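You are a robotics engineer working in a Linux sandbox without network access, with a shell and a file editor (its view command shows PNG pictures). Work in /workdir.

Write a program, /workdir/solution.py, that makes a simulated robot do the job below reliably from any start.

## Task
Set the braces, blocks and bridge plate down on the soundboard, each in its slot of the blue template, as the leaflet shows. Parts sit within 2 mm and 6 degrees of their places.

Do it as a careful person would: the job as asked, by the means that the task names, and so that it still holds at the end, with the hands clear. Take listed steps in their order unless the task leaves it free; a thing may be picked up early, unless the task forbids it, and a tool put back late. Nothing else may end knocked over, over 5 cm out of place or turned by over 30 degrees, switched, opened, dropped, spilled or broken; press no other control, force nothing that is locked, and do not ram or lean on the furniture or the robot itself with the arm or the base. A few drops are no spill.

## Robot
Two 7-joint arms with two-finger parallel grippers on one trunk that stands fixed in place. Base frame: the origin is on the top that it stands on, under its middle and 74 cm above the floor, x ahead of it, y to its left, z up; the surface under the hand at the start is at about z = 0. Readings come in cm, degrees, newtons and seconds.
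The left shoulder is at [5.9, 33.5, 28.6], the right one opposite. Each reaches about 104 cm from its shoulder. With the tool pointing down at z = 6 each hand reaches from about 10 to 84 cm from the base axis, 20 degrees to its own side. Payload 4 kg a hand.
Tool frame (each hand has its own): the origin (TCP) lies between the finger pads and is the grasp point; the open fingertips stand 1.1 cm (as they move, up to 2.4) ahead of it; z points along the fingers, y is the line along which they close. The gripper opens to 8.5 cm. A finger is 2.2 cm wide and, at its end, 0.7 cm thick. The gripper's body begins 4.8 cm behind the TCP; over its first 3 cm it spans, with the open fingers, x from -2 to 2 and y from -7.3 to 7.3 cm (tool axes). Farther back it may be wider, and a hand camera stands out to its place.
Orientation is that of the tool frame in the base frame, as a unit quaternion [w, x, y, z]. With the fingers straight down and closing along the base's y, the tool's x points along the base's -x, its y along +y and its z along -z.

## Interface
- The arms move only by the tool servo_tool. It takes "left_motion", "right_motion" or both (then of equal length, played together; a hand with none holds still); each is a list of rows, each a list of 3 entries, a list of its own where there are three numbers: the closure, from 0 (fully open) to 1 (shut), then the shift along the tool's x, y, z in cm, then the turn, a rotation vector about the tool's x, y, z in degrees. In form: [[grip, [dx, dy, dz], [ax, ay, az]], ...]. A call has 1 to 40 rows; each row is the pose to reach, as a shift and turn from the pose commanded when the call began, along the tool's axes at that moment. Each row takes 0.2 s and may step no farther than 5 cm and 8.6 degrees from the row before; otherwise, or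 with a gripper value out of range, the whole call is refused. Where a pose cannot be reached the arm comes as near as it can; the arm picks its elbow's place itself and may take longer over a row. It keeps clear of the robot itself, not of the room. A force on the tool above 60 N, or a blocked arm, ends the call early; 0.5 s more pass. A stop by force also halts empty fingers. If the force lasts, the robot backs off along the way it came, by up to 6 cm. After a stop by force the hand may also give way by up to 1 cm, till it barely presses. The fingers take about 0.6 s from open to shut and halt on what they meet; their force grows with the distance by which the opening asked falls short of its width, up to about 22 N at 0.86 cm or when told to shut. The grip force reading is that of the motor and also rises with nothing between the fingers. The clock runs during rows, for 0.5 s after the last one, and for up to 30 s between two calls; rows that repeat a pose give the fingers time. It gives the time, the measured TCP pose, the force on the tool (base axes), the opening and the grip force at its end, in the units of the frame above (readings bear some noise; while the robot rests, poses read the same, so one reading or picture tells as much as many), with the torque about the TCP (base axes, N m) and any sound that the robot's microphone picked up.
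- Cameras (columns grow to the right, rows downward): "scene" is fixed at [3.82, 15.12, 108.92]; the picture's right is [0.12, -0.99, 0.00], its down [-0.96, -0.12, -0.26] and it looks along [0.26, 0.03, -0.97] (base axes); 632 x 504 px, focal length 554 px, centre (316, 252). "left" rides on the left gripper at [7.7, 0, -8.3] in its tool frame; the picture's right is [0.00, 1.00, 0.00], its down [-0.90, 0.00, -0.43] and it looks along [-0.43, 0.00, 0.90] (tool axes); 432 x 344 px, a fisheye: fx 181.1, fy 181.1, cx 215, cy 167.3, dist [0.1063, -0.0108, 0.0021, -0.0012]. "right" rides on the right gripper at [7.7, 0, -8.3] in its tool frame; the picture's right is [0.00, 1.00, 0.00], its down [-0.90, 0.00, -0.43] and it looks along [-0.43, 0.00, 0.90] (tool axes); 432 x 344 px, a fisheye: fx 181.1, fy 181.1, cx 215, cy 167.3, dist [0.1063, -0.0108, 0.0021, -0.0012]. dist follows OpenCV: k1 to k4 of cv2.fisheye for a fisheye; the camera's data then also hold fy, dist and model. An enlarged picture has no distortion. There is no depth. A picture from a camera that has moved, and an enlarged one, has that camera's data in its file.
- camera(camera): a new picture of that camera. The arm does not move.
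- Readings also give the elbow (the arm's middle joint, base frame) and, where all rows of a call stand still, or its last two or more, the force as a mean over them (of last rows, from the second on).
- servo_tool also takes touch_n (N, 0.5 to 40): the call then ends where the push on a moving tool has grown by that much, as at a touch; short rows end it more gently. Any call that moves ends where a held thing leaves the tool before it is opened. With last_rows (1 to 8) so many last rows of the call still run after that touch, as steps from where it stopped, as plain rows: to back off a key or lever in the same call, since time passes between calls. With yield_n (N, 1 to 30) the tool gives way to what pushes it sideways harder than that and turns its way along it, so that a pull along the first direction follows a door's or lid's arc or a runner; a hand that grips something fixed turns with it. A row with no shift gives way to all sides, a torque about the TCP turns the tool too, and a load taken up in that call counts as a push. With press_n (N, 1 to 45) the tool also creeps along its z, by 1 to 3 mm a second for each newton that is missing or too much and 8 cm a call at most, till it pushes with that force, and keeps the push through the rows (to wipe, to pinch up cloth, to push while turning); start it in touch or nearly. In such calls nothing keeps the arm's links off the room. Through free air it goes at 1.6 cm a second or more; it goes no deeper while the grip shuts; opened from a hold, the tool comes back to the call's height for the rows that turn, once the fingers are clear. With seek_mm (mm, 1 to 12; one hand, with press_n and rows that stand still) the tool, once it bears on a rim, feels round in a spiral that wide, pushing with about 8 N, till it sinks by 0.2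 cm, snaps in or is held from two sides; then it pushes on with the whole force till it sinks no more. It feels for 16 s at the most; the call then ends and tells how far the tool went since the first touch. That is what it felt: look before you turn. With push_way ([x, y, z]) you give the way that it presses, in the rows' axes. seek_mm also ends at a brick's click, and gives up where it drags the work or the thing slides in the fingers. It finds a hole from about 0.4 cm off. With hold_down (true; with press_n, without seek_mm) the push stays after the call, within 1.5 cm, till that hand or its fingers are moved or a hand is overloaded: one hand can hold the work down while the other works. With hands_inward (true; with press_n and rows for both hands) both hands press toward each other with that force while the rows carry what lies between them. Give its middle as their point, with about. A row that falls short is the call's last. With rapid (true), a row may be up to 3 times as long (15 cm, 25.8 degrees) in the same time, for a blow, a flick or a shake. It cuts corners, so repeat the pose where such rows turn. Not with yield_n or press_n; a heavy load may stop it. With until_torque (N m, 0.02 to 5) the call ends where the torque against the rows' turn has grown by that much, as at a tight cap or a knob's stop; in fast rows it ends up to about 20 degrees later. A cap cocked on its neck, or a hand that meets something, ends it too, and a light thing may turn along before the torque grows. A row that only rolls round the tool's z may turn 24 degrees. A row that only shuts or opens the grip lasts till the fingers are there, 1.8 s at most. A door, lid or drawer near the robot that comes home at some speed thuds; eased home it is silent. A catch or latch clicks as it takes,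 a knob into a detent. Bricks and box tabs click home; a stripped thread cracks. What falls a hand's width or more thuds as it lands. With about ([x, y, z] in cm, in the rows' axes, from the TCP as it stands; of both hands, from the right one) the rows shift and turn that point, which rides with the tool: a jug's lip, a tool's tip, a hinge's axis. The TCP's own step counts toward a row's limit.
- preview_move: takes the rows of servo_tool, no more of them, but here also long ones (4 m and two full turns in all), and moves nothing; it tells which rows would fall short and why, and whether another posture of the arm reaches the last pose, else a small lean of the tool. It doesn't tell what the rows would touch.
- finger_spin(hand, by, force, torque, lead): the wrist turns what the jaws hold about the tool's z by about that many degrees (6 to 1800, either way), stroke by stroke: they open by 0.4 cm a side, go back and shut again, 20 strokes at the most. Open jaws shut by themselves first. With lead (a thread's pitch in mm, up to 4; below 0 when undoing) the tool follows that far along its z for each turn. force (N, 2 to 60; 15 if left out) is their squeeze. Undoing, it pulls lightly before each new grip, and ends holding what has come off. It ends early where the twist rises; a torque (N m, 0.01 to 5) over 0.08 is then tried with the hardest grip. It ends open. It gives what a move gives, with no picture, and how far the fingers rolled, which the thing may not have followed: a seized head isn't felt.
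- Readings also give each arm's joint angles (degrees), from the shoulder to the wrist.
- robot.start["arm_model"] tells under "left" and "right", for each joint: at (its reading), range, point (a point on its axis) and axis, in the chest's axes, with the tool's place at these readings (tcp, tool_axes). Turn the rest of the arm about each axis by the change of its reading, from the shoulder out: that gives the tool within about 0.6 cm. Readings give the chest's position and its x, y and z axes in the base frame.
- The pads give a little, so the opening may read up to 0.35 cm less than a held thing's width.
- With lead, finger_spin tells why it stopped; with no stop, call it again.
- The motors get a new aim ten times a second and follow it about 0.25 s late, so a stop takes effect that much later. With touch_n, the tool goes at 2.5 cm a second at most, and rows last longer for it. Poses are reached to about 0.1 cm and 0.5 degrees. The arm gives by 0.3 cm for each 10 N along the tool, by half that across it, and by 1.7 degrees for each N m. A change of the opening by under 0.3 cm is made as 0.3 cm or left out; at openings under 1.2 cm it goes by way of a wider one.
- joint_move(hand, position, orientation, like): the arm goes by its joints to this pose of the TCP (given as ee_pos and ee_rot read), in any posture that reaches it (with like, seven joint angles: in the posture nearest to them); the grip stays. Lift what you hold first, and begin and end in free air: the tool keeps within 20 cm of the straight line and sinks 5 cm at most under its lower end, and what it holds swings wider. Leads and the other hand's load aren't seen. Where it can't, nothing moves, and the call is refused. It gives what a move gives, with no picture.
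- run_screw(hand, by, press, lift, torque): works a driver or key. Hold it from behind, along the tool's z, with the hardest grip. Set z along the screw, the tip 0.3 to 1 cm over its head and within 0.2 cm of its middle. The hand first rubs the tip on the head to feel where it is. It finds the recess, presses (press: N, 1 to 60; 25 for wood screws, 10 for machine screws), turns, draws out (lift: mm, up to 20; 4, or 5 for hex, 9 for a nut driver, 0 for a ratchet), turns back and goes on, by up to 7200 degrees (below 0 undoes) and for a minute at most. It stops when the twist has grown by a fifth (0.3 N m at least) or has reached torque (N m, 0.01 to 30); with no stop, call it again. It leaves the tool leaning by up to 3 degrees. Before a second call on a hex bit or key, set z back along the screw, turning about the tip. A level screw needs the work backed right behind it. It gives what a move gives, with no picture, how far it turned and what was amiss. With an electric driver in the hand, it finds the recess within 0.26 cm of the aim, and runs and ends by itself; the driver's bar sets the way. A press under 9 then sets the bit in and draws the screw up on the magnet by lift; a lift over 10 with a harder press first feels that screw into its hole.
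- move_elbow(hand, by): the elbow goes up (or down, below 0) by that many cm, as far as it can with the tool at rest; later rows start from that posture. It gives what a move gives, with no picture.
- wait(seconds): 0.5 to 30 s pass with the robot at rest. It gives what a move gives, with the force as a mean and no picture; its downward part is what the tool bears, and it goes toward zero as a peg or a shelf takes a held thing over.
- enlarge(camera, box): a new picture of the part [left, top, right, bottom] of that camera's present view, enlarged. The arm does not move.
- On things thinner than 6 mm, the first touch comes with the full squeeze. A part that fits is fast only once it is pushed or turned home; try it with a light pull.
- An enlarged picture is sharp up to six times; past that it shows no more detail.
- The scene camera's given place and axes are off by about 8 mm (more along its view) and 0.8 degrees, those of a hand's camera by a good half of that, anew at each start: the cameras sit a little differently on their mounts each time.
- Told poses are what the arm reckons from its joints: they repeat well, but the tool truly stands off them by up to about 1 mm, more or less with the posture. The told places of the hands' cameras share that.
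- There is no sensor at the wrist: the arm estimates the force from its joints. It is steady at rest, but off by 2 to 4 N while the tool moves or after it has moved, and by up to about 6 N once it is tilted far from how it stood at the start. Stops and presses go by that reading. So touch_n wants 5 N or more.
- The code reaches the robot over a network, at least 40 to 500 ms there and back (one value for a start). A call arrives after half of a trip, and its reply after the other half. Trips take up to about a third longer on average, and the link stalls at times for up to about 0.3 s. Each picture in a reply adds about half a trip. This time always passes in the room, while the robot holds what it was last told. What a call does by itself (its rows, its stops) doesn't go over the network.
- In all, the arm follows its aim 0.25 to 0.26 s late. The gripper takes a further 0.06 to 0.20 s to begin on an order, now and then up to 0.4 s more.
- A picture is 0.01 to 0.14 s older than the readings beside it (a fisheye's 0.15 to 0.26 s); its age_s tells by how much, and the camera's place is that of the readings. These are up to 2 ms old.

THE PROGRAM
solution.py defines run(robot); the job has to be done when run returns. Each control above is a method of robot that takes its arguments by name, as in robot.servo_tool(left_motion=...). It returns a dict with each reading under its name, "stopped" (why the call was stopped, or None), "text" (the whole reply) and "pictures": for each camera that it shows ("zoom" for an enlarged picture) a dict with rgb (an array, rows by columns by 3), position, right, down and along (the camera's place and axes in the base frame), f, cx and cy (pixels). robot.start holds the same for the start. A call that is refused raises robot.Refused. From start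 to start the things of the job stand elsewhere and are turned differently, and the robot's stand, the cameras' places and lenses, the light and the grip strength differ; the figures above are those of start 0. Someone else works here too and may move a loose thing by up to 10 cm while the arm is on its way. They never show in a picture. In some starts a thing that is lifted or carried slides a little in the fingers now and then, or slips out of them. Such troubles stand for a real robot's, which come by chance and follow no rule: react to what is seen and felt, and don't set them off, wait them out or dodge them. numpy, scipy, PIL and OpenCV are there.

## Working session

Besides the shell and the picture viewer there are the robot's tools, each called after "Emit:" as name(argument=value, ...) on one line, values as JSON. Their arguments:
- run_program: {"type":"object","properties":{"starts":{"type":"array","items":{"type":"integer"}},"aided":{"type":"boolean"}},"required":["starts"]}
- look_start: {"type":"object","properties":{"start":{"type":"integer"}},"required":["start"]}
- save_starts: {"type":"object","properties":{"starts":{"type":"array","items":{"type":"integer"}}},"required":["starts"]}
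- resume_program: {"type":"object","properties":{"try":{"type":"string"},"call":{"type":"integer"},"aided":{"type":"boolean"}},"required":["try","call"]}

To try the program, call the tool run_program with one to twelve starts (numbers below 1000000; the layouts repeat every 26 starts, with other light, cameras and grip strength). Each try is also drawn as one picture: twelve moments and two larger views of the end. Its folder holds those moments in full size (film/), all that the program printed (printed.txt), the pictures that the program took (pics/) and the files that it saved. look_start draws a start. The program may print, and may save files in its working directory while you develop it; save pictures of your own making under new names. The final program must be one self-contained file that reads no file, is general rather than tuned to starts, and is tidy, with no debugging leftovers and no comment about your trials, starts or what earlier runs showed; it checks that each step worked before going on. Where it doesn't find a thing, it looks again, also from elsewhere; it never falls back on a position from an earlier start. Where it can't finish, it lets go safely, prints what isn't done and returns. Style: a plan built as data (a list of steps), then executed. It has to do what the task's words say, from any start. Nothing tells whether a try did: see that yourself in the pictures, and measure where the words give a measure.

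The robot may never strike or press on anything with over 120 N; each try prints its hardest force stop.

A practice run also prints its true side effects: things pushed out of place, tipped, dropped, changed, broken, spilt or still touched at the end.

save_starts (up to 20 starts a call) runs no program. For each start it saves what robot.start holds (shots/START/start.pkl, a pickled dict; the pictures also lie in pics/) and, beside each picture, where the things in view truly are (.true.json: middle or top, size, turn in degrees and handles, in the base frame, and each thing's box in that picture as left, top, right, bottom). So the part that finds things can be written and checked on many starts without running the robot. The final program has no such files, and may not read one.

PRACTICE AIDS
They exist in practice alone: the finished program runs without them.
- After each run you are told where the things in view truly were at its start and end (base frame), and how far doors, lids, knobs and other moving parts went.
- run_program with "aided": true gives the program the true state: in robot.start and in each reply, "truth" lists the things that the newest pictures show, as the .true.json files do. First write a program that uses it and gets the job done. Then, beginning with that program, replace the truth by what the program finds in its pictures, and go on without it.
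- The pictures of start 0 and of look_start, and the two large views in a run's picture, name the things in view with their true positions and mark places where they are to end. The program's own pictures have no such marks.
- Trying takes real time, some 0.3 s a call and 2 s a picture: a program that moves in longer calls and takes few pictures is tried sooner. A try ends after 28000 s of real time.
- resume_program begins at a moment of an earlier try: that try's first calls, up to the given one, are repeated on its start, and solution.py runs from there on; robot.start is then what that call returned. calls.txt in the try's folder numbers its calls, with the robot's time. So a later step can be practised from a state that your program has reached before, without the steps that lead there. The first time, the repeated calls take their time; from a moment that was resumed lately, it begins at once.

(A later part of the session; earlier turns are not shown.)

```bash
cd /workdir; cat src/50_* src/60_*
```

```text
# ---------------------------------------------------------------- what stands in the way

LEAFLET_LEAN = 0.45  # cm backward for each cm of height
TRAVEL_FLOOR = 5.5   # over the tallest part
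TRAVEL_ROOF = 92     # nothing is known of the room above
HOVER_FLOOR = TRAVEL_FLOOR + 1.5
TABLE_GRID = floor_grid(1.0)
JOINT_SWEEP = np.array((1, 1, 0.8, 0.8, 0.5, 0.5, 0.2))  # how much each joint moves the arm about


class Walls:
    """The walls and the leaflet, taken to stand where the wood of the table is seen to end."""

    def __init__(self, views, template):
        grid = floor_grid(0.5)
        seen = np.any([is_wood(view.colours(view.project(grid))) for view in views], axis=0)
        _, labels = cv2.connectedComponents(cv2.morphologyEx(seen.astype(np.uint8), cv2.MORPH_OPEN, None))
        by_board = np.linalg.norm(grid - template[:3, 3], axis=2) < 18
        table = labels == np.argmax(np.bincount(labels[by_board], minlength=2)[1:]) + 1
        askew = wrap(heading(template[:2, 0]), 90)
        self.sides = [self.side(grid[table], flat(0, 0, 0, askew + way)) for way in (0, 90, -90)]
        ends = np.where(table, grid[..., 0], -99).max(axis=0)
        ends = cv2.morphologyEx(ends[None], cv2.MORPH_CLOSE, np.ones((1, 5)))[0]
        inside = (ends > template[0, 3] + 10) & (grid[0, :, 1] < self.sides[1][1] - 6)
        self.leaflet = np.c_[ends, grid[0, :, 1]][inside][::2]

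    @staticmethod
    def side(points, frame):
        """The line along the frame's x that the wood reaches over 12 cm at least: normal and offset."""
        ahead, aside, _ = local(frame, points).T
        strips = np.round(aside)
        return frame[:3, 0], sorted(ahead[strips == strip].max() for strip in np.unique(strips))[-12]

    def gaps(self, spheres):
        x, y, z, radius = spheres.T
        gaps = np.min([offset - spheres[:, :3] @ normal for normal, offset in self.sides], axis=0) - radius
        near = x + radius + 3 > self.leaflet[:, 0].min() + LEAFLET_LEAN * z
        ahead = self.leaflet[:, 0] + (LEAFLET_LEAN * z - x)[near, None]
        apart = np.hypot(np.maximum(ahead, 0) / np.hypot(1, LEAFLET_LEAN), self.leaflet[:, 1] - y[near, None])
        gaps[near] = np.minimum(gaps[near], apart.min(axis=1) - radius[near])
        return gaps


def gaps_to_box(spheres, foot, size):
    """How far each sphere is from a box, given by the middle of its underside."""
    beyond = abs(local(foot, spheres[:, :3]) - (0, 0, size[2] / 2)) - np.divide(size, 2)
    return np.linalg.norm(np.maximum(beyond, 0), axis=1) + np.minimum(beyond.max(axis=1), 0) - spheres[:, 3]


def gaps_to_spheres(spheres, others):
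    return (cdist(spheres[:, :3], others[:, :3]) - others[:, 3]).min(axis=1) - spheres[:, 3]


class Room:
    """All that is known to stand about. Its gaps are what is left over a safety margin."""

    def __init__(self, hands, template, walls):
        self.hands, self.template, self.walls = hands, template, walls
        self.fixed = np.vstack([CAMERA_POST] + [hand.chain.column for hand in hands])
        self.loose, self.seated = [], {}
        self.rests = None  # the plate's rest, in a list, once the plate has been seen
        self.bare = np.zeros(TABLE_GRID.shape[:2], bool)

    @property
    def parts(self):
        return self.loose + list(self.seated.values())

    def other(self, hand):
        return self.hands[hand is self.hands[0]]

    def boxes(self, skip=None):
        return ([(part.foot, part.stance.size) for part in self.parts if part is not skip]
                + [(foot, REST_SIZE) for foot in self.rests or []])

    def on_board(self, points):
        return BOARD.under(local(self.template, points))

    def rested(self, part):
        """The part, let down onto whatever is under it."""
        level = flat(*part.foot[:2, 3], 0, heading(part.foot[:2, 0]))
        if part.shape is PLATE and self.rests is None and not self.on_board(part.middle):
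            return replace(part, foot=raised(level, REST_SIZE[2]))
        runs = np.linspace(-1, 1, 41) * (part.stance.size[0] / 2 - 0.3)
        points = move(level, np.outer(runs, (1, 0, 0)))
        spots = local(self.template, points)
        tops = np.max([area.top * area.under(spots) for area in LAYERS], axis=0)
        for foot, size in self.boxes():
            under = (abs(local(foot, points)[:, :2]) < np.divide(size[:2], 2)).all(axis=1)
            tops[under] = np.maximum(tops[under], foot[2, 3] + size[2])
        slopes = np.linspace(-0.5, 0.5, 201)
        lifts = (tops - np.outer(slopes, runs)).max(axis=1)
        best = np.argmin(lifts + 0.01 * abs(slopes))
        return replace(part, foot=raised(level, lifts[best]) @ pose(turn=(0, -heading((1, slopes[best])), 0)))

    def gap_to_furniture(self, spheres):
        return min(self.walls.gaps(spheres).min() - 0.8, gaps_to_spheres(spheres, self.fixed).min() - 0.5)

    def gap_to_parts(self, point):
        return min((gaps_to_box(as_spheres(point), *box)[0] for box in self.boxes()), default=np.inf)

    def gap_to_boxes(self, spheres, skip=None):
        """To the parts and the board."""
        spots = local(self.template, spheres[:, :3])
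        gaps = [np.hypot(area.distance(spots), np.maximum(spheres[:, 2] - area.top, 0)) - spheres[:, 3]
                for area in LAYERS]
        return np.min(gaps + [gaps_to_box(spheres, *box) for box in self.boxes(skip)])

    def gap_to_things(self, spheres, skip=None):
        """To the parts, the board and the table."""
        low = spheres[spheres[:, 2] - spheres[:, 3] < 9]
        return min(self.gap_to_boxes(low, skip), lowest(low)) - 0.08 if len(low) else 3.0

    def without(self, *parts):
        room = copy.copy(self)
        room.loose = [other for other in self.loose if other not in parts]
        return room

    def bare_spots(self):
        return TABLE_GRID[::3, ::3][self.bare[::3, ::3]]

    def is_bare(self, spheres):
        """Whether the table has been seen bare all round under the spheres."""
        rows, columns = (spheres[:, :2] - TABLE_GRID[0, 0, :2]).round().astype(int).T
        inner = cv2.erode(self.bare.astype(np.uint8), None, iterations=2, borderValue=0)
        return inner[rows.clip(0, len(inner) - 1), columns.clip(0, inner.shape[1] - 1)].all()

    def gap_in_travel(self, hand, postures, riding, other_at=PARKING):
        spheres = hand.chain.body(postures, riding).reshape(-1, 4)
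        other = self.other(hand)
        other = other.chain.body(other_at, HAND_ROUGHLY if other.load is None else other.riding)[0]
        return min(self.gap_to_furniture(spheres), lowest(spheres) - TRAVEL_FLOOR, TRAVEL_ROOF - spheres[:, 2].max(),
                   gaps_to_spheres(spheres, other).min() - 2)

    def route(self, hand, start, goal, *setting):
        """The postures by which the arm gets from `start` to `goal` in straight joint moves; or None.

        Where the straight move is not free, two random trees grow toward each other.
        """
        needed = min(1.0, self.gap_in_travel(hand, [start, goal], *setting)) - 0.25

        def free(a, b):
            postures = np.linspace(a, b, int(abs(a - b).max() / 2.5) + 2)[::-1]
            if hand.refused and cdist(postures[:-1], hand.refused).min() < 6:
                return False
            return all(self.gap_in_travel(hand, postures[first::4], *setting) > needed for first in (0, 2, 1, 3)
                       if first < len(postures))

        def grow(ways, aim):
            """Adds steps toward `aim` to a tree. Returns the way there, if it gets there."""
            way = ways[np.argmin(np.linalg.norm(([way[-1] for way in ways] - aim) * JOINT_SWEEP, axis=1))]
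            for stop in np.linspace(way[-1], aim, int(np.linalg.norm((way[-1] - aim) * JOINT_SWEEP) / 12) + 2)[1:]:
                if not free(way[-1], stop):
                    return None
                way = way + [stop]
                ways.append(way)
            return way

        if free(start, goal):
            return [goal]
        if not free(goal, goal):
            return None
        trees, chance = ([[start]], [[goal]]), np.random.default_rng(0)
        for attempt in range(1500):
            own, other = trees[attempt % 2], trees[1 - attempt % 2]
            near = chance.choice([own[chance.integers(len(own))][-1], start + chance.random() * (goal - start)])
            count = len(own)
            grow(own, np.clip(near + chance.normal(0, min(10 + attempt / 5, 35), 7), *hand.chain.handy_range))
            joined = grow(other, own[-1][-1]) if len(own) > count else None
            if joined:
                way = (own[-1] + joined[-2::-1])[::-1 if attempt % 2 else 1]
                stops, index = [], 0
                while index < len(way) - 1:
                    index = next(ahead for ahead in range(len(way) - 1, index, -1)
                                 if ahead == index + 1 or free(way[index], way[ahead]))
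                    stops.append(way[index])
                return stops
        return None


# ---------------------------------------------------------------- driving a hand

class Trouble(Exception):
    """Something did not go as it should; the step may be tried again, after a look at the place `near`."""

    def __init__(self, why, near=None):
        super().__init__(why)
        self.near = near


class Slip(Trouble):
    """A part has left the fingers."""


class Hand:
    """An arm with its gripper and camera, and the latest readings of it."""

    def __init__(self, robot, name):
        start = robot.start
        self.robot, self.name = robot, name
        self.chain = Chain(start["arm_model"][name], from_axes(start["chest position"], start["chest axes"]))
        self.camera = Camera(start["pictures"][name])
        self.asked, self.refused = FULL_OPENING, []  # the opening asked for, and postures that the arm refused
        self.load, self.held, self.span = None, None, 0  # the part in the hand, its pose there and its width
        self.read(start)
        self.aim = self.tool
        self.overview = View(start["pictures"][name], self.camera, self.tool)

    def read(self, reply):
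        axes = Rotation.from_quat(np.roll(reply[f"{self.name}_ee_rot"], -1)).as_matrix().T
        self.tool = from_axes(reply[f"{self.name}_ee_pos"], axes)
        self.angles = np.array(reply[f"{self.name}_joint angles"], float)
        self.opening = reply[f"{self.name}_gripper_width"]
        self.force = np.array(reply[f"{self.name}_force"], float)
        self.stopped = reply["stopped"]
        if self.stopped:
            self.aim = self.tool
        if self.load is not None and self.opening < self.span - 0.35:
            dropped, self.load = self.load, None
            raise Slip(f"the {dropped.shape.name} slipped out of the fingers", near=self.tool[:3, 3])

    @property
    def riding(self):
        """Spheres of the gripper and its load, in the tool frame."""
        if self.load is None:
            return hand_shape(round(self.opening, 1))
        return loaded_hand(self.opening, self.load.shape, self.held)

    def play(self, poses, **options):
        """Goes through the poses, a row each. Returns whether the call ran to its end."""
        steps = [inv(self.aim) @ goal for goal in poses]
        rows = [[1 - self.asked / FULL_OPENING, step[:3, 3].tolist(), turn_of(step).tolist()] for step in steps]
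        reply = self.robot.servo_tool(**{f"{self.name}_motion": rows}, **options)
        self.aim = poses[-1]
        self.read(reply)
        return not self.stopped

    def slide(self, goal, stride=1.5, **options):
        """Goes straight to `goal`, by `stride` cm a row at most."""
        distance, angle = gap_between(self.aim, goal)
        count = min(40, int(max(distance / stride, angle / 4)) + 1)
        return self.play([between(self.aim, goal, (row + 1) / count) for row in range(count)], **options)

    def set_opening(self, opening):
        self.asked = min(opening, FULL_OPENING)
        self.play([self.aim])

    def grip(self, part, width):
        """Closes gently on a part where it is that wide. Returns whether the fingers found it so."""
        for opening in (width + 0.3, width - 0.2, 0):
            self.set_opening(opening)
        self.span = self.opening
        either = part.shape.notch_z > 0 and not part.facing_known  # of the two cross braces
        return abs(self.opening - width) < 0.14 + 0.2 * either

    def release(self, opening):
        self.load = None
        self.set_opening(opening)

    def swing(self, angles, goal, leg=50):
        """Goes by the joints to the pose `goal` in the posture `angles`. Returns whether the arm took the way.

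        The legs are short enough to be straight; where the arm refuses one, it is offered shorter ones.
        """
        count = int(abs((angles - self.angles) * (1, 1, 1, 1, 1, 1, 0.4)).max() / leg) + 1
        for share, like in enumerate(np.linspace(self.angles, angles, count + 1)[1:], 1):
            aim = goal if share == count else self.chain.forward(like)[0]
            try:
                reply = self.robot.joint_move(
                    hand=self.name, position=aim[:3, 3].tolist(), like=like.tolist(),
                    orientation=np.roll(Rotation.from_matrix(aim[:3, :3]).as_quat(), 1).tolist())
            except self.robot.Refused:
                if leg > 15:
                    return self.swing(angles, goal, 15)
                self.refused.append(like)
                return False
            self.aim = aim
            self.read(reply)
            if self.stopped:
                raise Trouble(f"the {self.name} arm was stopped: {self.stopped}")
            if np.linalg.norm(np.subtract(*self.chain.forward([self.angles, like])[1][:, 3])) > ELBOW_ROOM:
                self.refused.append(like)
                return False
        return True

    def over(self, goal):
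        """Goes level till the tool stands over `goal`."""
        self.slide(raised(goal, self.aim[2, 3] - goal[2, 3]))

    def settle(self, goal):
        """Goes to `goal`, and makes up for half of what the arm falls short while that is much."""
        self.slide(goal)
        for _ in range(3):
            distance, angle = gap_between(self.tool, goal)
            if distance < 0.06 and angle < 0.25:
                break
            self.play([self.aim @ inv(self.tool) @ between(self.tool, goal, 0.5)])
            self.aim = goal

    def rise(self):
        """Goes straight up to the height of travel."""
        lacking = HOVER_FLOOR - lowest(placed(self.tool, self.riding))
        if lacking > 1:
            self.slide(raised(self.aim, lacking))

    def look_round(self):
        """Takes a new whole picture from higher up."""
        self.slide(raised(self.aim, 5))
        self.read(self.robot.wait(seconds=0.5))
        self.overview = View(self.robot.camera(camera=self.name)["pictures"][self.name], self.camera, self.tool)

    def pixels(self, tool, points):
        """Where points show in the whole picture, with the tool at that pose."""
        return self.overview.project(move(self.overview.tool, local(tool, points)))

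    def look(self, points):
        """Comes to rest and takes an enlarged picture of the points, as far as the camera sees them."""
        self.read(self.robot.wait(seconds=0.5))
        pixels, size = self.pixels(self.tool, points), self.overview.rgb.shape[1::-1]
        low, high = np.clip([pixels.min(axis=0), pixels.max(axis=0)], (95, 0), (size[0] - 95, 235))
        side = max(*(high - low), 72)
        corner = np.clip((low + high - side) / 2, 0, np.subtract(size, side))
        reply = self.robot.enlarge(camera=self.name, box=np.r_[corner, corner + side].astype(int).tolist())
        return View(reply["pictures"]["zoom"], self.camera, self.tool)
```

```bash
cd /workdir; cat src/70_*
```

```text
# ---------------------------------------------------------------- choosing a grasp

SWIVELS = (0, 30, -30, 60, -60, 90, -90)
PITCHES = (0, 12, -12, 22, -22, 32, 42, 52, 62, 68)
ROLLS = (0, 12, -12, 22, -22, 30, -30)
PLAYS = ((1.4, 0.3), (1.0, 0.15), (0.7, 0))  # how much wider than a part the fingers open, with that gap outside


def tool_turn(yaw, pitch=0, roll=0):
    """Fingers down, the camera on the side facing away from `yaw`; with pitch above 0 it is on top."""
    return flat(0, 0, 0, yaw) @ POINTING_DOWN @ pose(turn=(0, pitch, 0)) @ pose(turn=(roll, 0, 0))


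@dataclass(eq=False)
class Grasp:
    tool: np.ndarray     # in the part's frame, as the fingers close
    holding: np.ndarray  # the same once it is lifted: slanting pads tip the part till it lies flat on them
    width: float
    cost: float = 0
    exact: bool = False  # by the sides and without tipping it: good enough to go straight to the slot


def finger_pose(turn, width, height, shift):
    """The tool's pose that has the fingertips at that height, closing along y at x = shift."""
    tip = tip_reach(width)
    tips = move(turn, [(x * PAD_WIDTH / 2, y * width / 2, tip) for x in (-1, 1) for y in (-1, 1)])
    bearing = move(turn, (-np.clip(2 * turn[2, 0], -0.7, 0.7), 0, tip))
    return shifted(turn, (shift - bearing[0], -bearing[1], height - tips[:, 2].min()))


@functools.cache
def grasps_of(stance):
    """The ways to take a part in that stance, the plainest first."""
    shape, (length, width, height) = stance.shape, stance.size
    farthest = np.abs(shape.corners[-4:, 0]).min() - (0.4 if shape.pale else 1.2)
    shifts = [0] + [way * shift for shift in ((0.5,) if length < 5.5 else (1.5, 3, 5, 7.5)) if shift <= farthest
                    for way in (1, -1)]
    tip_height = shape.tip_height if stance.standing else max(0.12, height / 2 - 0.7)
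    ways = [(0, width, tip_height, shift, abs(shift) / 2) for shift in shifts]
    if length < FULL_OPENING - 2:
        ends = stance.frame[1, 3] - 0.3 * np.sign(stance.frame[1, 3]) if shape.pale else 0
        ways += [(90, length, 0.12 if shape.pale else tip_height, ends + shift, 3 + abs(shift))
                 for shift in ((0, 0.65, -0.65) if stance.standing else (0,))]
    grasps = []
    for (across, span, low, shift, cost), yaw, pitch, roll in itertools.product(ways, (0, 180), PITCHES, ROLLS):
        if roll and (across or not stance.standing):
            continue
        tool, holding = (inv(stance.frame) @ flat(0, 0, 0, across)
                         @ finger_pose(tool_turn(yaw, pitch, slant), span, tips, shift)
                         for slant, tips in ((roll, low - span / 2 * np.sin(np.radians(abs(roll)))), (0, low)))
        end = local(holding, (np.sign(move(holding, LENS)[0]) * length / 2, 0, 0.5))
        end_unseen = not across and unit(end - LENS) @ LENS_AXIS < np.cos(np.radians(48))
        cost += abs(pitch) / (10 if pitch > 0 else 6) + abs(roll) / 3 + 2 * end_unseen
        grasps.append(Grasp(tool, holding, span, cost, stance.standing and not (across or roll)))
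    return sorted(grasps, key=lambda grasp: grasp.cost)


@dataclass
class Reach:
    """How a hand gets down to a part: from `hover`, in the posture `angles`, with that opening."""
    part: Part
    tool: np.ndarray
    hover: np.ndarray
    angles: np.ndarray
    opening: float


def plan_approach(room, hand, part, tool, hover, opening):
    """How the arm gets straight from `hover` to `tool`, clear of the furniture; or None."""
    for swivel in SWIVELS:
        near = hand.chain.posture(tool, swivel)
        far = None if near is None else hand.chain.follow(hover, near)
        if far is not None and hand.chain.slack(far) > 2:
            postures = [near, (near + far) / 2, far]
            body = hand.chain.body(postures, hand_shape(round(opening, 1))).reshape(-1, 4)
            elbows = as_spheres(hand.chain.forward(postures)[1][:, 3])
            if room.gap_to_furniture(body) > 0 and room.gap_to_furniture(elbows) > ELBOW_ROOM:
                return Reach(part, tool, hover, far, opening)
    return None


def plan_reach(room, hand, part, holding, width, drop=0):
    """How the hand can take or leave the part where it is given, if need be `drop` higher; or None."""
    tool = part.frame @ holding
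    tool = raised(tool, np.clip(0.1 - lowest(placed(tool, hand_shape(round(width, 1)))), 0, drop))
    for play, gap in PLAYS:
        spheres = placed(tool, hand_shape(round(width + play + 2 * gap, 1)))
        if room.gap_to_things(spheres, skip=part) > 0 and room.gap_to_furniture(spheres) > 0:
            rise = HOVER_FLOOR - lowest(placed(tool, loaded_hand(width + play, part.shape, inv(holding))))
            return plan_approach(room, hand, part, tool, raised(tool, rise), width + play)
    return None


@dataclass
class Transfer:
    """A part's way from where it is to its slot, to another place, or into the other hand."""
    hand: Hand
    grasp: Grasp
    pick: Reach
    put: Reach
    to_slot: bool = False
    relay: "Transfer" = None  # its further way in the other hand

    def is_free(self, room):
        riding = loaded_hand(self.grasp.width, self.pick.part.shape, inv(self.grasp.holding))
        return (room.route(self.hand, self.pick.angles, self.put.angles, riding) is not None
                and (self.relay is None or self.relay.is_free(room)))


def offers(hands, grasps):
    """Pairs of hand and grasp in tiers of equal merit, the best first."""
    pairs = sorted(((grasp.cost + 2.5 * rank, hand, grasp) for rank, hand in enumerate(hands) for grasp in grasps),
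                   key=lambda pair: pair[0])
    return [[pair[1:] for pair in tier] for _, tier in itertools.groupby(pairs, key=lambda pair: pair[0])]


def is_ready(part):
    """Whether a part stands level on the table, or the plate on its rest, so that its height is known."""
    heights = (0, REST_SIZE[2]) if part.shape is PLATE else (0,)
    return part.stance.standing and part.foot[2, 2] > 0.9999 and np.isclose(part.foot[2, 3], heights).any()


def seatings(room, hands, part, seat):
    """Yields, in tiers of equal merit, each hand and grasp that can put the part into the seat, and how."""
    seat = raised(seat, max(0, SLOT_DEPTH + 0.1 - part.shape.tip_height))  # as deep as the fingertips let it
    ends = [Part(standing(part.shape), seat @ turn) for turn in (pose(), HALF_TURN)[:1 + part.shape.reversible]]
    for tier in offers(hands, [grasp for grasp in grasps_of(standing(part.shape)) if grasp.exact]):
        yield [(hand, grasp, put) for (hand, grasp), end in itertools.product(tier, ends)
               if (put := plan_reach(room.without(part), hand, end, grasp.holding, grasp.width))]


def plan_setting(room, hands, part, seat):
    """Yields the transfers that take the part straight to its seat, the best first."""
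    for tier in seatings(room, hands, part, seat) if is_ready(part) and not part.unclear else []:
        transfers = [Transfer(hand, grasp, pick, put, to_slot=True) for hand, grasp, put in tier
                     if (pick := plan_reach(room, hand, part, grasp.tool, grasp.width))]
        yield from sorted(transfers, key=lambda way: abs(way.pick.angles - way.put.angles).max()
                          + abs(way.pick.angles - way.hand.angles).max() / 2)


def free_places(room, size, near):
    """Yields poses on bare table at which a thing of that size would stand clear, the roomy and near ones first."""
    spots, end = room.bare_spots(), (size[0] / 2, 0, 0)
    spots = spots[np.argsort(np.linalg.norm(spots - near, axis=1))][:250]
    for (gap, furniture_gap), spot, yaw in itertools.product(((2.4, 6), (1.0, 4)), spots, range(0, 360, 30)):
        spheres = placed(flat(*spot, yaw), beads(end, np.negative(end), gap + size[1] / 2, 1.0))
        if room.is_bare(spheres) and room.gap_to_boxes(spheres) > 0 and room.gap_to_furniture(spheres) > furniture_gap:
            yield flat(*spot, yaw)


def plan_puts(room, hand, part, stances, holding, width, places):
    """Yields the ways to leave a held part at one of the places, in those of the stances that the grasp allows."""
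    for stance in stances:
        if (stance.frame @ holding)[2, 2] < -0.3:
            ends = (replace(part, stance=stance, foot=place) for place in places)
            yield from filter(None, (plan_reach(room, hand, end, holding, width, drop=0.3) for end in ends))


def plan_righting(room, hand, part, grasp, places):
    """How the hand can leave the part at one of the places with that grasp, standing or nearer to it; or None."""
    puts = plan_puts(room.without(part), hand, part, [part.stance.righted], grasp.holding, grasp.width, places)
    return next(puts, None)


def meetings(giver, giving, taking):
    """Yields poses of a part in the air at which the hands that have these two grasps lean to their own sides."""
    ways = giving.holding[:3, 2], taking.holding[:3, 2]
    up, left = -unit(ways[0] + ways[1]), unit(ways[1] - ways[0]) * np.sign(giver.chain.shoulder[1])
    level = inv(from_axes((giving.holding[:3, 3] + taking.holding[:3, 3]) / 2, [np.cross(left, up), left, up]))
    for z, x, y, yaw in itertools.product((13, 19), (30, 23, 37), (8, -8), (0, 25, -25)):
        yield flat(x, y, z, yaw) @ level


def plan_handover(room, giver, giving, pick, places):
    """The transfer in which the other hand takes a fallen part over and rights it at one of the places; or None."""
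    def apart(taking):
        shapes = [[placed(grasp.holding @ pose((0, 0, -back)), hand_shape(round(grasp.width + 1, 1)))
                   for back in (0, 0.7, 1.5, 3)] for grasp in (giving, taking)]
        return all(gaps_to_spheres(np.vstack(a), b[0]).min() > 0.3 for a, b in (shapes, shapes[::-1]))

    def reach(hand, grasp, part):
        tool = part.frame @ grasp.holding
        hover = tool @ pose((0, 0, -9))
        spheres = placed(tool, loaded_hand(grasp.width, part.shape, inv(grasp.holding)))
        return lowest(spheres) > HOVER_FLOOR and plan_approach(room, hand, part, tool, hover, grasp.width + 1)

    taker, part = room.other(giver), pick.part
    for taking in itertools.islice(filter(apart, grasps_of(part.stance.righted)[:150]), 4):
        put = plan_righting(room, taker, part, taking, places)
        for frame in meetings(giver, giving, taking) if put else []:
            aloft = replace(part, stance=standing(part.shape), foot=frame)
            if (give := reach(giver, giving, aloft)) and (take := reach(taker, taking, aloft)):
                return Transfer(giver, giving, pick, give, relay=Transfer(taker, taking, take, put))
    return None


def plan_moves(room, hands, part, places):
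    """Yields the transfers that take the part to one of the places, and right it if it has fallen."""
    places = list(itertools.islice(places, 60))
    picks = ((hand, grasp, pick) for hand, grasp in itertools.chain(*offers(hands, grasps_of(part.stance)))
             if (pick := plan_reach(room, hand, part, grasp.tool, grasp.width)))
    for hand, grasp, pick in itertools.islice(picks, 40):
        if put := plan_righting(room, hand, part, grasp, places):
            yield Transfer(hand, grasp, pick, put)
        elif not part.stance.standing and (handover := plan_handover(room, hand, grasp, pick, places)):
            yield handover


def plan_staging(room, hands, part, seat):
    """Yields the transfers that stand the part at a free place from which it can go to the seat."""
    def leads_on(place):
        return any(plan_reach(others, hand, Part(standing(part.shape), place), grasp.tool, grasp.width)
                   for hand, grasp, _ in onward)

    others = room.without(part)
    onward = list(itertools.islice(itertools.chain.from_iterable(seatings(room, hands, part, seat)), 6))
    places = free_places(others, part.shape.size, (part.middle + seat[:3, 3]) / 2)
    return plan_moves(room, hands, part, filter(leads_on, places)) if onward else []


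def plan_drag(room, hand, part, away):
    """How the shut fingertips get onto a part, and the shift to where most grasps would fit; or None."""
    def choice(shift):
        moved = replace(part, foot=shifted(part.foot, shift))
        edges = as_spheres(move(raised(moved.frame, 0.2), part.shape.edge_points))
        if others.gap_to_boxes(edges) < 0:
            return 0
        fitting = sum(bool(plan_reach(others, hand, others.rested(moved), grasp.tool, grasp.width)) for grasp in grasps)
        return fitting * (3 + shift @ away) / (10 + np.linalg.norm(shift))

    others, grasps = room.without(part), grasps_of(part.stance)[:60:3] + grasps_of(part.stance)[60::40]
    shift = max((move(flat(0, 0, 0, way), (far, 0, 0)) for far in (1, 1.8, 3) for way in range(0, 360, 30)),
                key=choice)
    on_top = (inv(part.stance.frame) @ finger_pose(tool_turn(yaw, pitch), 0, part.stance.size[2] + 0.3, 0)
              for pitch in (0, 22, -22, 42, 62) for yaw in (0, 180, 90, 270))
    reach = next(filter(None, (plan_reach(room, hand, part, tool, 0) for tool in on_top)), None)
    return (reach, shift) if reach and choice(shift) else None


def gap_of(part, other):
    """How far the other part is from the middle of this one."""
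    return gaps_to_box(as_spheres(part.middle), other.foot, other.stance.size)[0]


def lies_on(other, part):
    reach = other.foot[:3, 0] * other.stance.size[0] / 2
    touching = gaps_to_box(beads(other.middle - reach, other.middle + reach, 0, 0.3), part.foot,
                           part.stance.size + (0, 0, 5)).min() < 0
    return touching and other.middle[2] > part.middle[2] - 0.1 and other.shape is not WIDE_BRACE


def plan_clearing(room, hands, other, part):
    """Yields the transfers that take the other part well away from this one."""
    places = free_places(room.without(other), other.shape.size, other.middle)
    return plan_moves(room, hands, other, (place for place in places
                                           if gap_of(part, Part(standing(other.shape), place)) > 10))
```

```bash
cd /workdir; cat src/80_*
```

```text
# ---------------------------------------------------------------- moving about and looking

def around(points, radius):
    """The corners of a level square round each point."""
    return (np.reshape(points, (-1, 1, 3)) + rectangle(2 * radius, 2 * radius, 0)).reshape(-1, 3)


def side_offsets(part, sides):
    """Where a camera may stand, from the part, to see it from those sides."""
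    return [part.foot[:3, :3] @ (x, side * y, z) for x, y, z in ((0, 17, 19), (9, 17, 20), (-9, 17, 20), (0, 15, 26))
            for side in sides]


class Worker:
    """Moves the arms through the room and keeps what is known of it up to date."""

    def __init__(self, robot):
        self.hands = [Hand(robot, name) for name in ("left", "right")]
        template = self.find_template(robot)
        self.room = Room(self.hands, template, Walls([hand.overview for hand in self.hands], template))
        self.able = []       # the hands whose cameras are calibrated
        self.hints = []      # the points of each thing that showed but could not be made out
        self.suspect = None  # where a part was lost
        self.begun = False   # a part has been touched
        self.unsure = False  # something went wrong that may have disturbed the seated parts

    def find_template(self, robot):
        """The template's rough pose, from the hands' cameras or else from the fixed one."""
        for _ in range(3):
            template = spot_template([hand.overview for hand in self.hands])
            if template is None:
                picture = robot.camera(camera="scene")["pictures"]["scene"]
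                template = spot_template([View(picture, Camera(picture), pose(picture["position"] - LENS))])
            if template is not None:
                return template
            for hand in self.hands:
                hand.look_round()
        raise Trouble("the template is not to be seen")

    def travel(self, hand, angles, goal=None):
        """Takes the arm to a posture, with an idle other one out of the way. Returns whether there was a free way."""
        other = self.room.other(hand)
        if angles is not PARKING and other.load is None:
            self.park(other)
        goal = hand.chain.forward(angles)[0] if goal is None else goal
        for _ in range(4):
            stops = self.room.route(hand, hand.angles, angles, hand.riding, other.angles)
            if stops is None:
                break
            if all(hand.swing(stop, goal if stop is angles else hand.chain.forward(stop)[0]) for stop in stops):
                return True
        return False

    def park(self, hand):
        if abs(hand.angles - PARKING).max() > 15 and not self.travel(hand, PARKING):
            raise Trouble(f"the {hand.name} arm has no free way to its rest")

    def look(self, hand, points):
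        view = hand.look(points)
        other = self.room.other(hand)
        view.hidden = view.behind(np.vstack([
            self.room.fixed, hand.chain.body(hand.angles, hand_shape(round(hand.opening, 1)))[0],
            other.chain.body(other.angles, HAND_ROUGHLY)[0]]))
        view.hidden[[0, -1]] = view.hidden[:, [0, -1]] = 1
        return view

    def viewpoints(self, hand, target, eyes, yaws):
        """Yields postures that put the camera at one of the eyes, with the target in plain sight."""
        for pitch, swivel, eye in itertools.product((0, 20, -20, 40), SWIVELS[:3], eyes):
            if gaps_to_spheres(beads(eye, target + 2 * unit(eye - target), 0, 1), self.room.fixed).min() < 0:
                continue
            goals = [pose(eye) @ tool_turn(yaw, pitch) @ pose(-LENS) for yaw in yaws]
            askew = [np.linalg.norm((hand.pixels(goal, target) - (215, 110)) / (110, 65)) for goal in goals]
            postures = [hand.chain.posture(goal, swivel) for goal, off in zip(goals, askew) if off < 1]
            postures = [angles for angles in postures
                        if angles is not None and self.room.gap_in_travel(hand, angles, hand.riding) > 0.5]
            if postures:
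                yield min(postures, key=lambda angles: abs(angles - hand.angles).max())

    def face(self, target, offsets, hands=None, yaws=range(0, 360, 30)):
        """Takes a camera to one of the offsets from the target, the earlier the better. Returns its hand, or None."""
        for hand in hands or self.hands_for(target):
            for angles in itertools.islice(self.viewpoints(hand, target, [target + way for way in offsets], yaws), 3):
                if self.travel(hand, angles):
                    return hand
        return None

    def hands_for(self, point):
        """The hands with a calibrated camera, the handier for that place first."""
        return sorted(self.able, key=lambda hand: np.linalg.norm(point - hand.chain.shoulder)
                      + 25 * (abs(hand.angles - PARKING).max() < 15))

    def calibrate(self, hand, turned):
        """Finds how the hand's camera sits, from views of the template that are turned against each other."""
        room, views = self.room, []
        inward = heading(hand.chain.shoulder - room.template[:3, 3])
        offsets = [(0, 0, 26)] + [move(flat(0, 0, 0, inward + way), (9, 0, 25)) for way in (180, 0, 90, -90)]
        for turn, x, y in ((-135, -6, 0), (-45, 5, 3), (45, -6, 0), (135, 5, -3)):
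            target = move(room.template, (x, y, 0))
            if self.face(target, offsets, [hand], [inward + turned + turn + by for by in (0, 20, -20)]):
                views.append(self.look(hand, around(target, 20)))
        template = calibrate(views, room.template, [part.corners for part in room.parts]) if len(views) > 1 else None
        if template is not None:
            self.able.append(hand)
            room.template, room.walls = template, Walls([each.overview for each in self.hands], template)
            for view in views:
                self.note(view)

    def review(self, wood, part):
        """Checks a known part against the wood that a view shows. Returns whether the view casts doubt on it."""
        room, view = self.room, wood.view
        wood = wood.without(grown(view.cover([other.corners for other in room.without(part).parts]), 2))
        expected = cv2.countNonZero(view.cover([part.corners]) & wood.clear)
        if not view.sees_well(part.middle) or expected < 150 or wood.shown(part) < 0.3:
            return False
        patch = wood.at(part)
        if len(patch.pixels) < 0.2 * expected or len(patch.rim) < 12:
            room.loose.remove(part)
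            return False
        fitted = (patch.fitted if is_ready(part) and not part.tumbled else patch.refitted)(part, room.without(part).rested)
        if patch.match(fitted) < 0.5:
            return True
        part.stance, part.foot = fitted.stance, fitted.foot
        return False

    def discover(self, patch, doubted):
        """Adds the part that a patch shows, in place of the doubted ones that it overlaps."""
        room, missing = self.room, self.missing()
        sought = [*missing, *(part.shape.size[0] for part in doubted)]
        part = patch.recognised(room.without(*doubted).rested, sought)
        if part is None or missing and part.shape.size[0] not in sought:  # it may be a piece of a missing one
            return None
        part.tumbled = self.begun or not is_ready(part)
        room.loose = [old for old in room.loose if old not in doubted or not patch.overlap(old)] + [part]
        if part.shape is PLATE and room.rests is None:
            room.rests = [] if room.on_board(part.middle) else [raised(part.foot, -REST_SIZE[2])]
        return part

    def hint_at(self, patch):
        """Keeps the place of a patch that could not be made out, if its size is that of a part or a piece of one."""
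        raised_spots, spots = (patch.view.on_plane(patch.pixels[::5], z) for z in (TEMPLATE_TOP + 0.5, 0.8))
        on_blue = TEMPLATE.under(local(self.room.template, raised_spots)).mean() > 0.5
        if (0.25 if on_blue else 0.8) < len(patch.pixels) * patch.view.grain(spots[0]) ** 2 < 80:
            self.hints.append(raised_spots if self.room.on_board(raised_spots).mean() > 0.5 else spots)

    def note(self, view):
        """Brings the list of loose parts up to date with a view. Returns the parts that it casts doubt on."""
        room = self.room
        template = fit_template(view, room.template, [part.corners for part in room.parts])
        pale, dark = woods(view, room.template if template is None else template)
        doubted = [part for part in list(room.loose) if self.review(pale if part.shape.pale else dark, part)]
        for wood, bridging in itertools.product((dark, pale), (3, 1)):
            known = grown(view.cover([part.corners for part in room.parts if part not in doubted]), 2)
            rests = view.cover([move(foot, cuboid(*np.add(REST_SIZE, 0.8))) for foot in room.rests or []])
            for patch in wood.without(known).pieces(bridging):
                spot = view.on_plane(patch.pixels.mean(axis=0), 1)
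                if (room.walls.gaps(as_spheres(spot))[0] > 0.6 and rests[patch.mask > 0].mean() < 0.85
                        and not (view.sees_well(spot) and self.discover(patch, doubted)) and bridging == 1):
                    self.hint_at(patch)
        colours = view.colours(view.project(TABLE_GRID))
        table = is_wood(colours) & (abs(paleness(colours)) < 0.02) | ~view.spared(known, TABLE_GRID)
        room.bare |= table & view.spared(view.hidden, TABLE_GRID) & ~room.on_board(TABLE_GRID)
        return [part for part in doubted if part in room.loose]

    def missing(self):
        """The lengths of the parts that are still to be set and have not been seen."""
        return (Counter(step.shape.size[0] for step in PLAN if step not in self.room.seated)
                - Counter(part.shape.size[0] for part in self.room.loose))

    def examine(self, spot, earlier_eyes):
        """Looks at a place from a new side, if possible with nothing fixed in front of it or behind it."""
        def crowding(offset):
            sight = np.linspace(np.r_[spot + offset, 0], np.r_[spot + (0, 0, 1), 5], 25)
            return -min(0, gaps_to_spheres(sight, self.room.fixed).min())

        offsets = [(0, 0, 30)] + [move(flat(0, 0, 0, way), (aside, 0, 27))
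                                  for aside in (11, 19) for way in range(0, 360, 45)]
        offsets = [offset for offset in offsets if all(np.linalg.norm(spot + offset - eye) > 10 for eye in earlier_eyes)]
        hand = self.face(spot, sorted(offsets, key=crowding)[:7])
        if hand:
            earlier = len(self.hints)
            self.note(self.look(hand, around(spot, 18)))
            for hint in self.hints[earlier:]:
                if np.linalg.norm(hint - spot, axis=1).min() < 5:
                    self.note(self.look(hand, around(hint, 3)))
            earlier_eyes.append(move(hand.tool, LENS))

    def rub(self, hand, reach, shifts):
        """Presses the shut fingertips on a part and takes it through the level shifts. Returns whether it could."""
        hand.set_opening(0)
        if not self.travel(hand, reach.angles, reach.hover):
            return False
        hand.slide(raised(reach.tool, 2), touch_n=7)
        hand.slide(raised(reach.tool, -0.8), stride=0.25, touch_n=5)
        hand.play([shifted(hand.aim, shift) for shift in shifts], press_n=6, push_way=(-hand.tool[2, :3]).tolist())
        hand.rise()
        return True

    def drag(self, part, away=(0, 0, 0)):
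        """Drags a part to where it has more room, if possible in the direction `away`. Returns whether it could."""
        for hand in self.hands_for(part.middle):
            reach, shift = plan_drag(self.room, hand, part, away) or (None, None)
            if reach and self.rub(hand, reach, np.linspace((0, 0, 0), shift, 12)):
                self.unsure = True
                return True
        return False

    def stir(self, spot):
        """Drags what cannot be made out there by one end, if it can only be a lost part. Returns whether it did."""
        room = self.room
        hints = [hint for hint in self.hints if np.linalg.norm(hint.mean(axis=0) - spot) < 3 and len(hint) > 3]
        if not hints or self.suspect is None:
            return False
        middle = hints[-1].mean(axis=0)
        way = max(hints[-1] - middle, key=np.linalg.norm)
        end = middle + unit(way) * max(0, np.linalg.norm(way) - 1.5)
        ours = (BOARD.distance(local(room.template, end)) < 1
                or np.linalg.norm((end - self.suspect)[:2]) < 12 and room.is_bare(as_spheres(end)))
        return ours and self.drag(room.rested(Part(stances_of(SHORT_BRACE)[1], flat(*end, heading(way)))), unit(way))

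    def search(self, found):
        """Looks at what has not been made out, and twice over the table, till found() holds or all is seen."""
        room, near, visits, eyes, stirs = self.room, self.suspect, [], [], 0
        grid = [move(room.template, (x, y, -TEMPLATE_TOP)) for x in range(-45, 28, 18) for y in range(-27, 28, 18)]
        grid = [spot for spot in grid if room.walls.gaps(as_spheres(spot))[0] > 0]
        self.hints += [] if near is None else [near * (1, 1, 0) + [(0, 0, 1)]]
        while not found():
            middle = np.mean([part.middle for part in room.loose] or [room.template[:3, 3]], axis=0)
            hinted = [hint.mean(axis=0) for hint in self.hints]
            spots = [(spot, 0) for spot in hinted if room.gap_to_parts(spot) > 0.5] + [(spot, 14) for spot in grid]
            repeats = [sum(np.linalg.norm(spot - visit) < 5 for visit in visits) for spot, _ in spots]
            costs = [toll + 15 * count + np.linalg.norm(spot - (middle if near is None else near)) if count < 3
                     else np.inf for (spot, toll), count in zip(spots, repeats)]
            if min(costs) == np.inf:
                return False
            (spot, toll), count = spots[np.argmin(costs)], repeats[np.argmin(costs)]
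            self.examine(spot, eyes if count else [])
            visits.append(spot)
            eyes += [move(hand.tool, LENS) for hand in self.hands]
            if count == 2 and not toll and stirs < 4 and not found() and self.stir(spot):
                stirs, visits, eyes = stirs + 1, [visit for visit in visits if np.linalg.norm(spot - visit) > 5], []
                self.hints = [hint for hint in self.hints if np.linalg.norm(hint.mean(axis=0) - spot) > 5] + [spot[None]]
        self.hints, self.suspect = [], None
        return True

    def confirm(self, view, part):
        """Measures a part anew, as far as the view shows it."""
        before = part.frame
        doubted = self.note(view)
        distance, angle = gap_between(before, part.frame)
        if part in doubted:
            raise self.lost(part, f"the {part.shape.name} does not look as it did")
        if part not in self.room.loose or distance > 1.5 or angle > 20:
            raise Trouble(f"the {part.shape.name} is not where it was", near=part.middle)

    def lost(self, part, why):
        """Forgets where a part is, so that it is looked for anew. Returns the trouble."""
        self.room.loose.remove(part)
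        return Trouble(why, near=part.middle)

    def find_facing(self, part):
        """Looks at a brace from the side to see that it is upright, and of a cross brace which it is and how it faces."""
        mark = NOTCH_X if part.shape.notch_z else part.shape.size[0] / 2 - 0.5
        marks = move(part.frame, [(-mark, 0, 0.9), (mark, 0, 0.9)])
        offsets = [offset for offset in side_offsets(part, (1, -1)) if self.room.gap_to_boxes(
            np.vstack([beads(mark, part.middle + offset, 0.3, 0.3) for mark in marks]), skip=part) > 0]
        while part.unclear and (hand := self.face(part.middle, offsets)):
            view = self.look(hand, around(part.corners[:4], 2))
            self.confirm(view, part)
            part.tumbled = False
            if part.shape.notch_z:
                options = [Part(standing(shape), part.foot @ turn)
                           for shape in (WIDE_BRACE, SLIM_BRACE) for turn in (pose(), HALF_TURN)]
                *_, second, best = sorted(options, key=lambda option: notch_evidence(view, option))
                if notch_evidence(view, best) > max(0.025, 1.5 * notch_evidence(view, second)):
                    part.stance, part.foot, part.facing_known = best.stance, best.foot, True
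            offsets = [offset for offset in offsets if np.linalg.norm(part.middle + offset - view.eye[:3, 3]) > 4]
```

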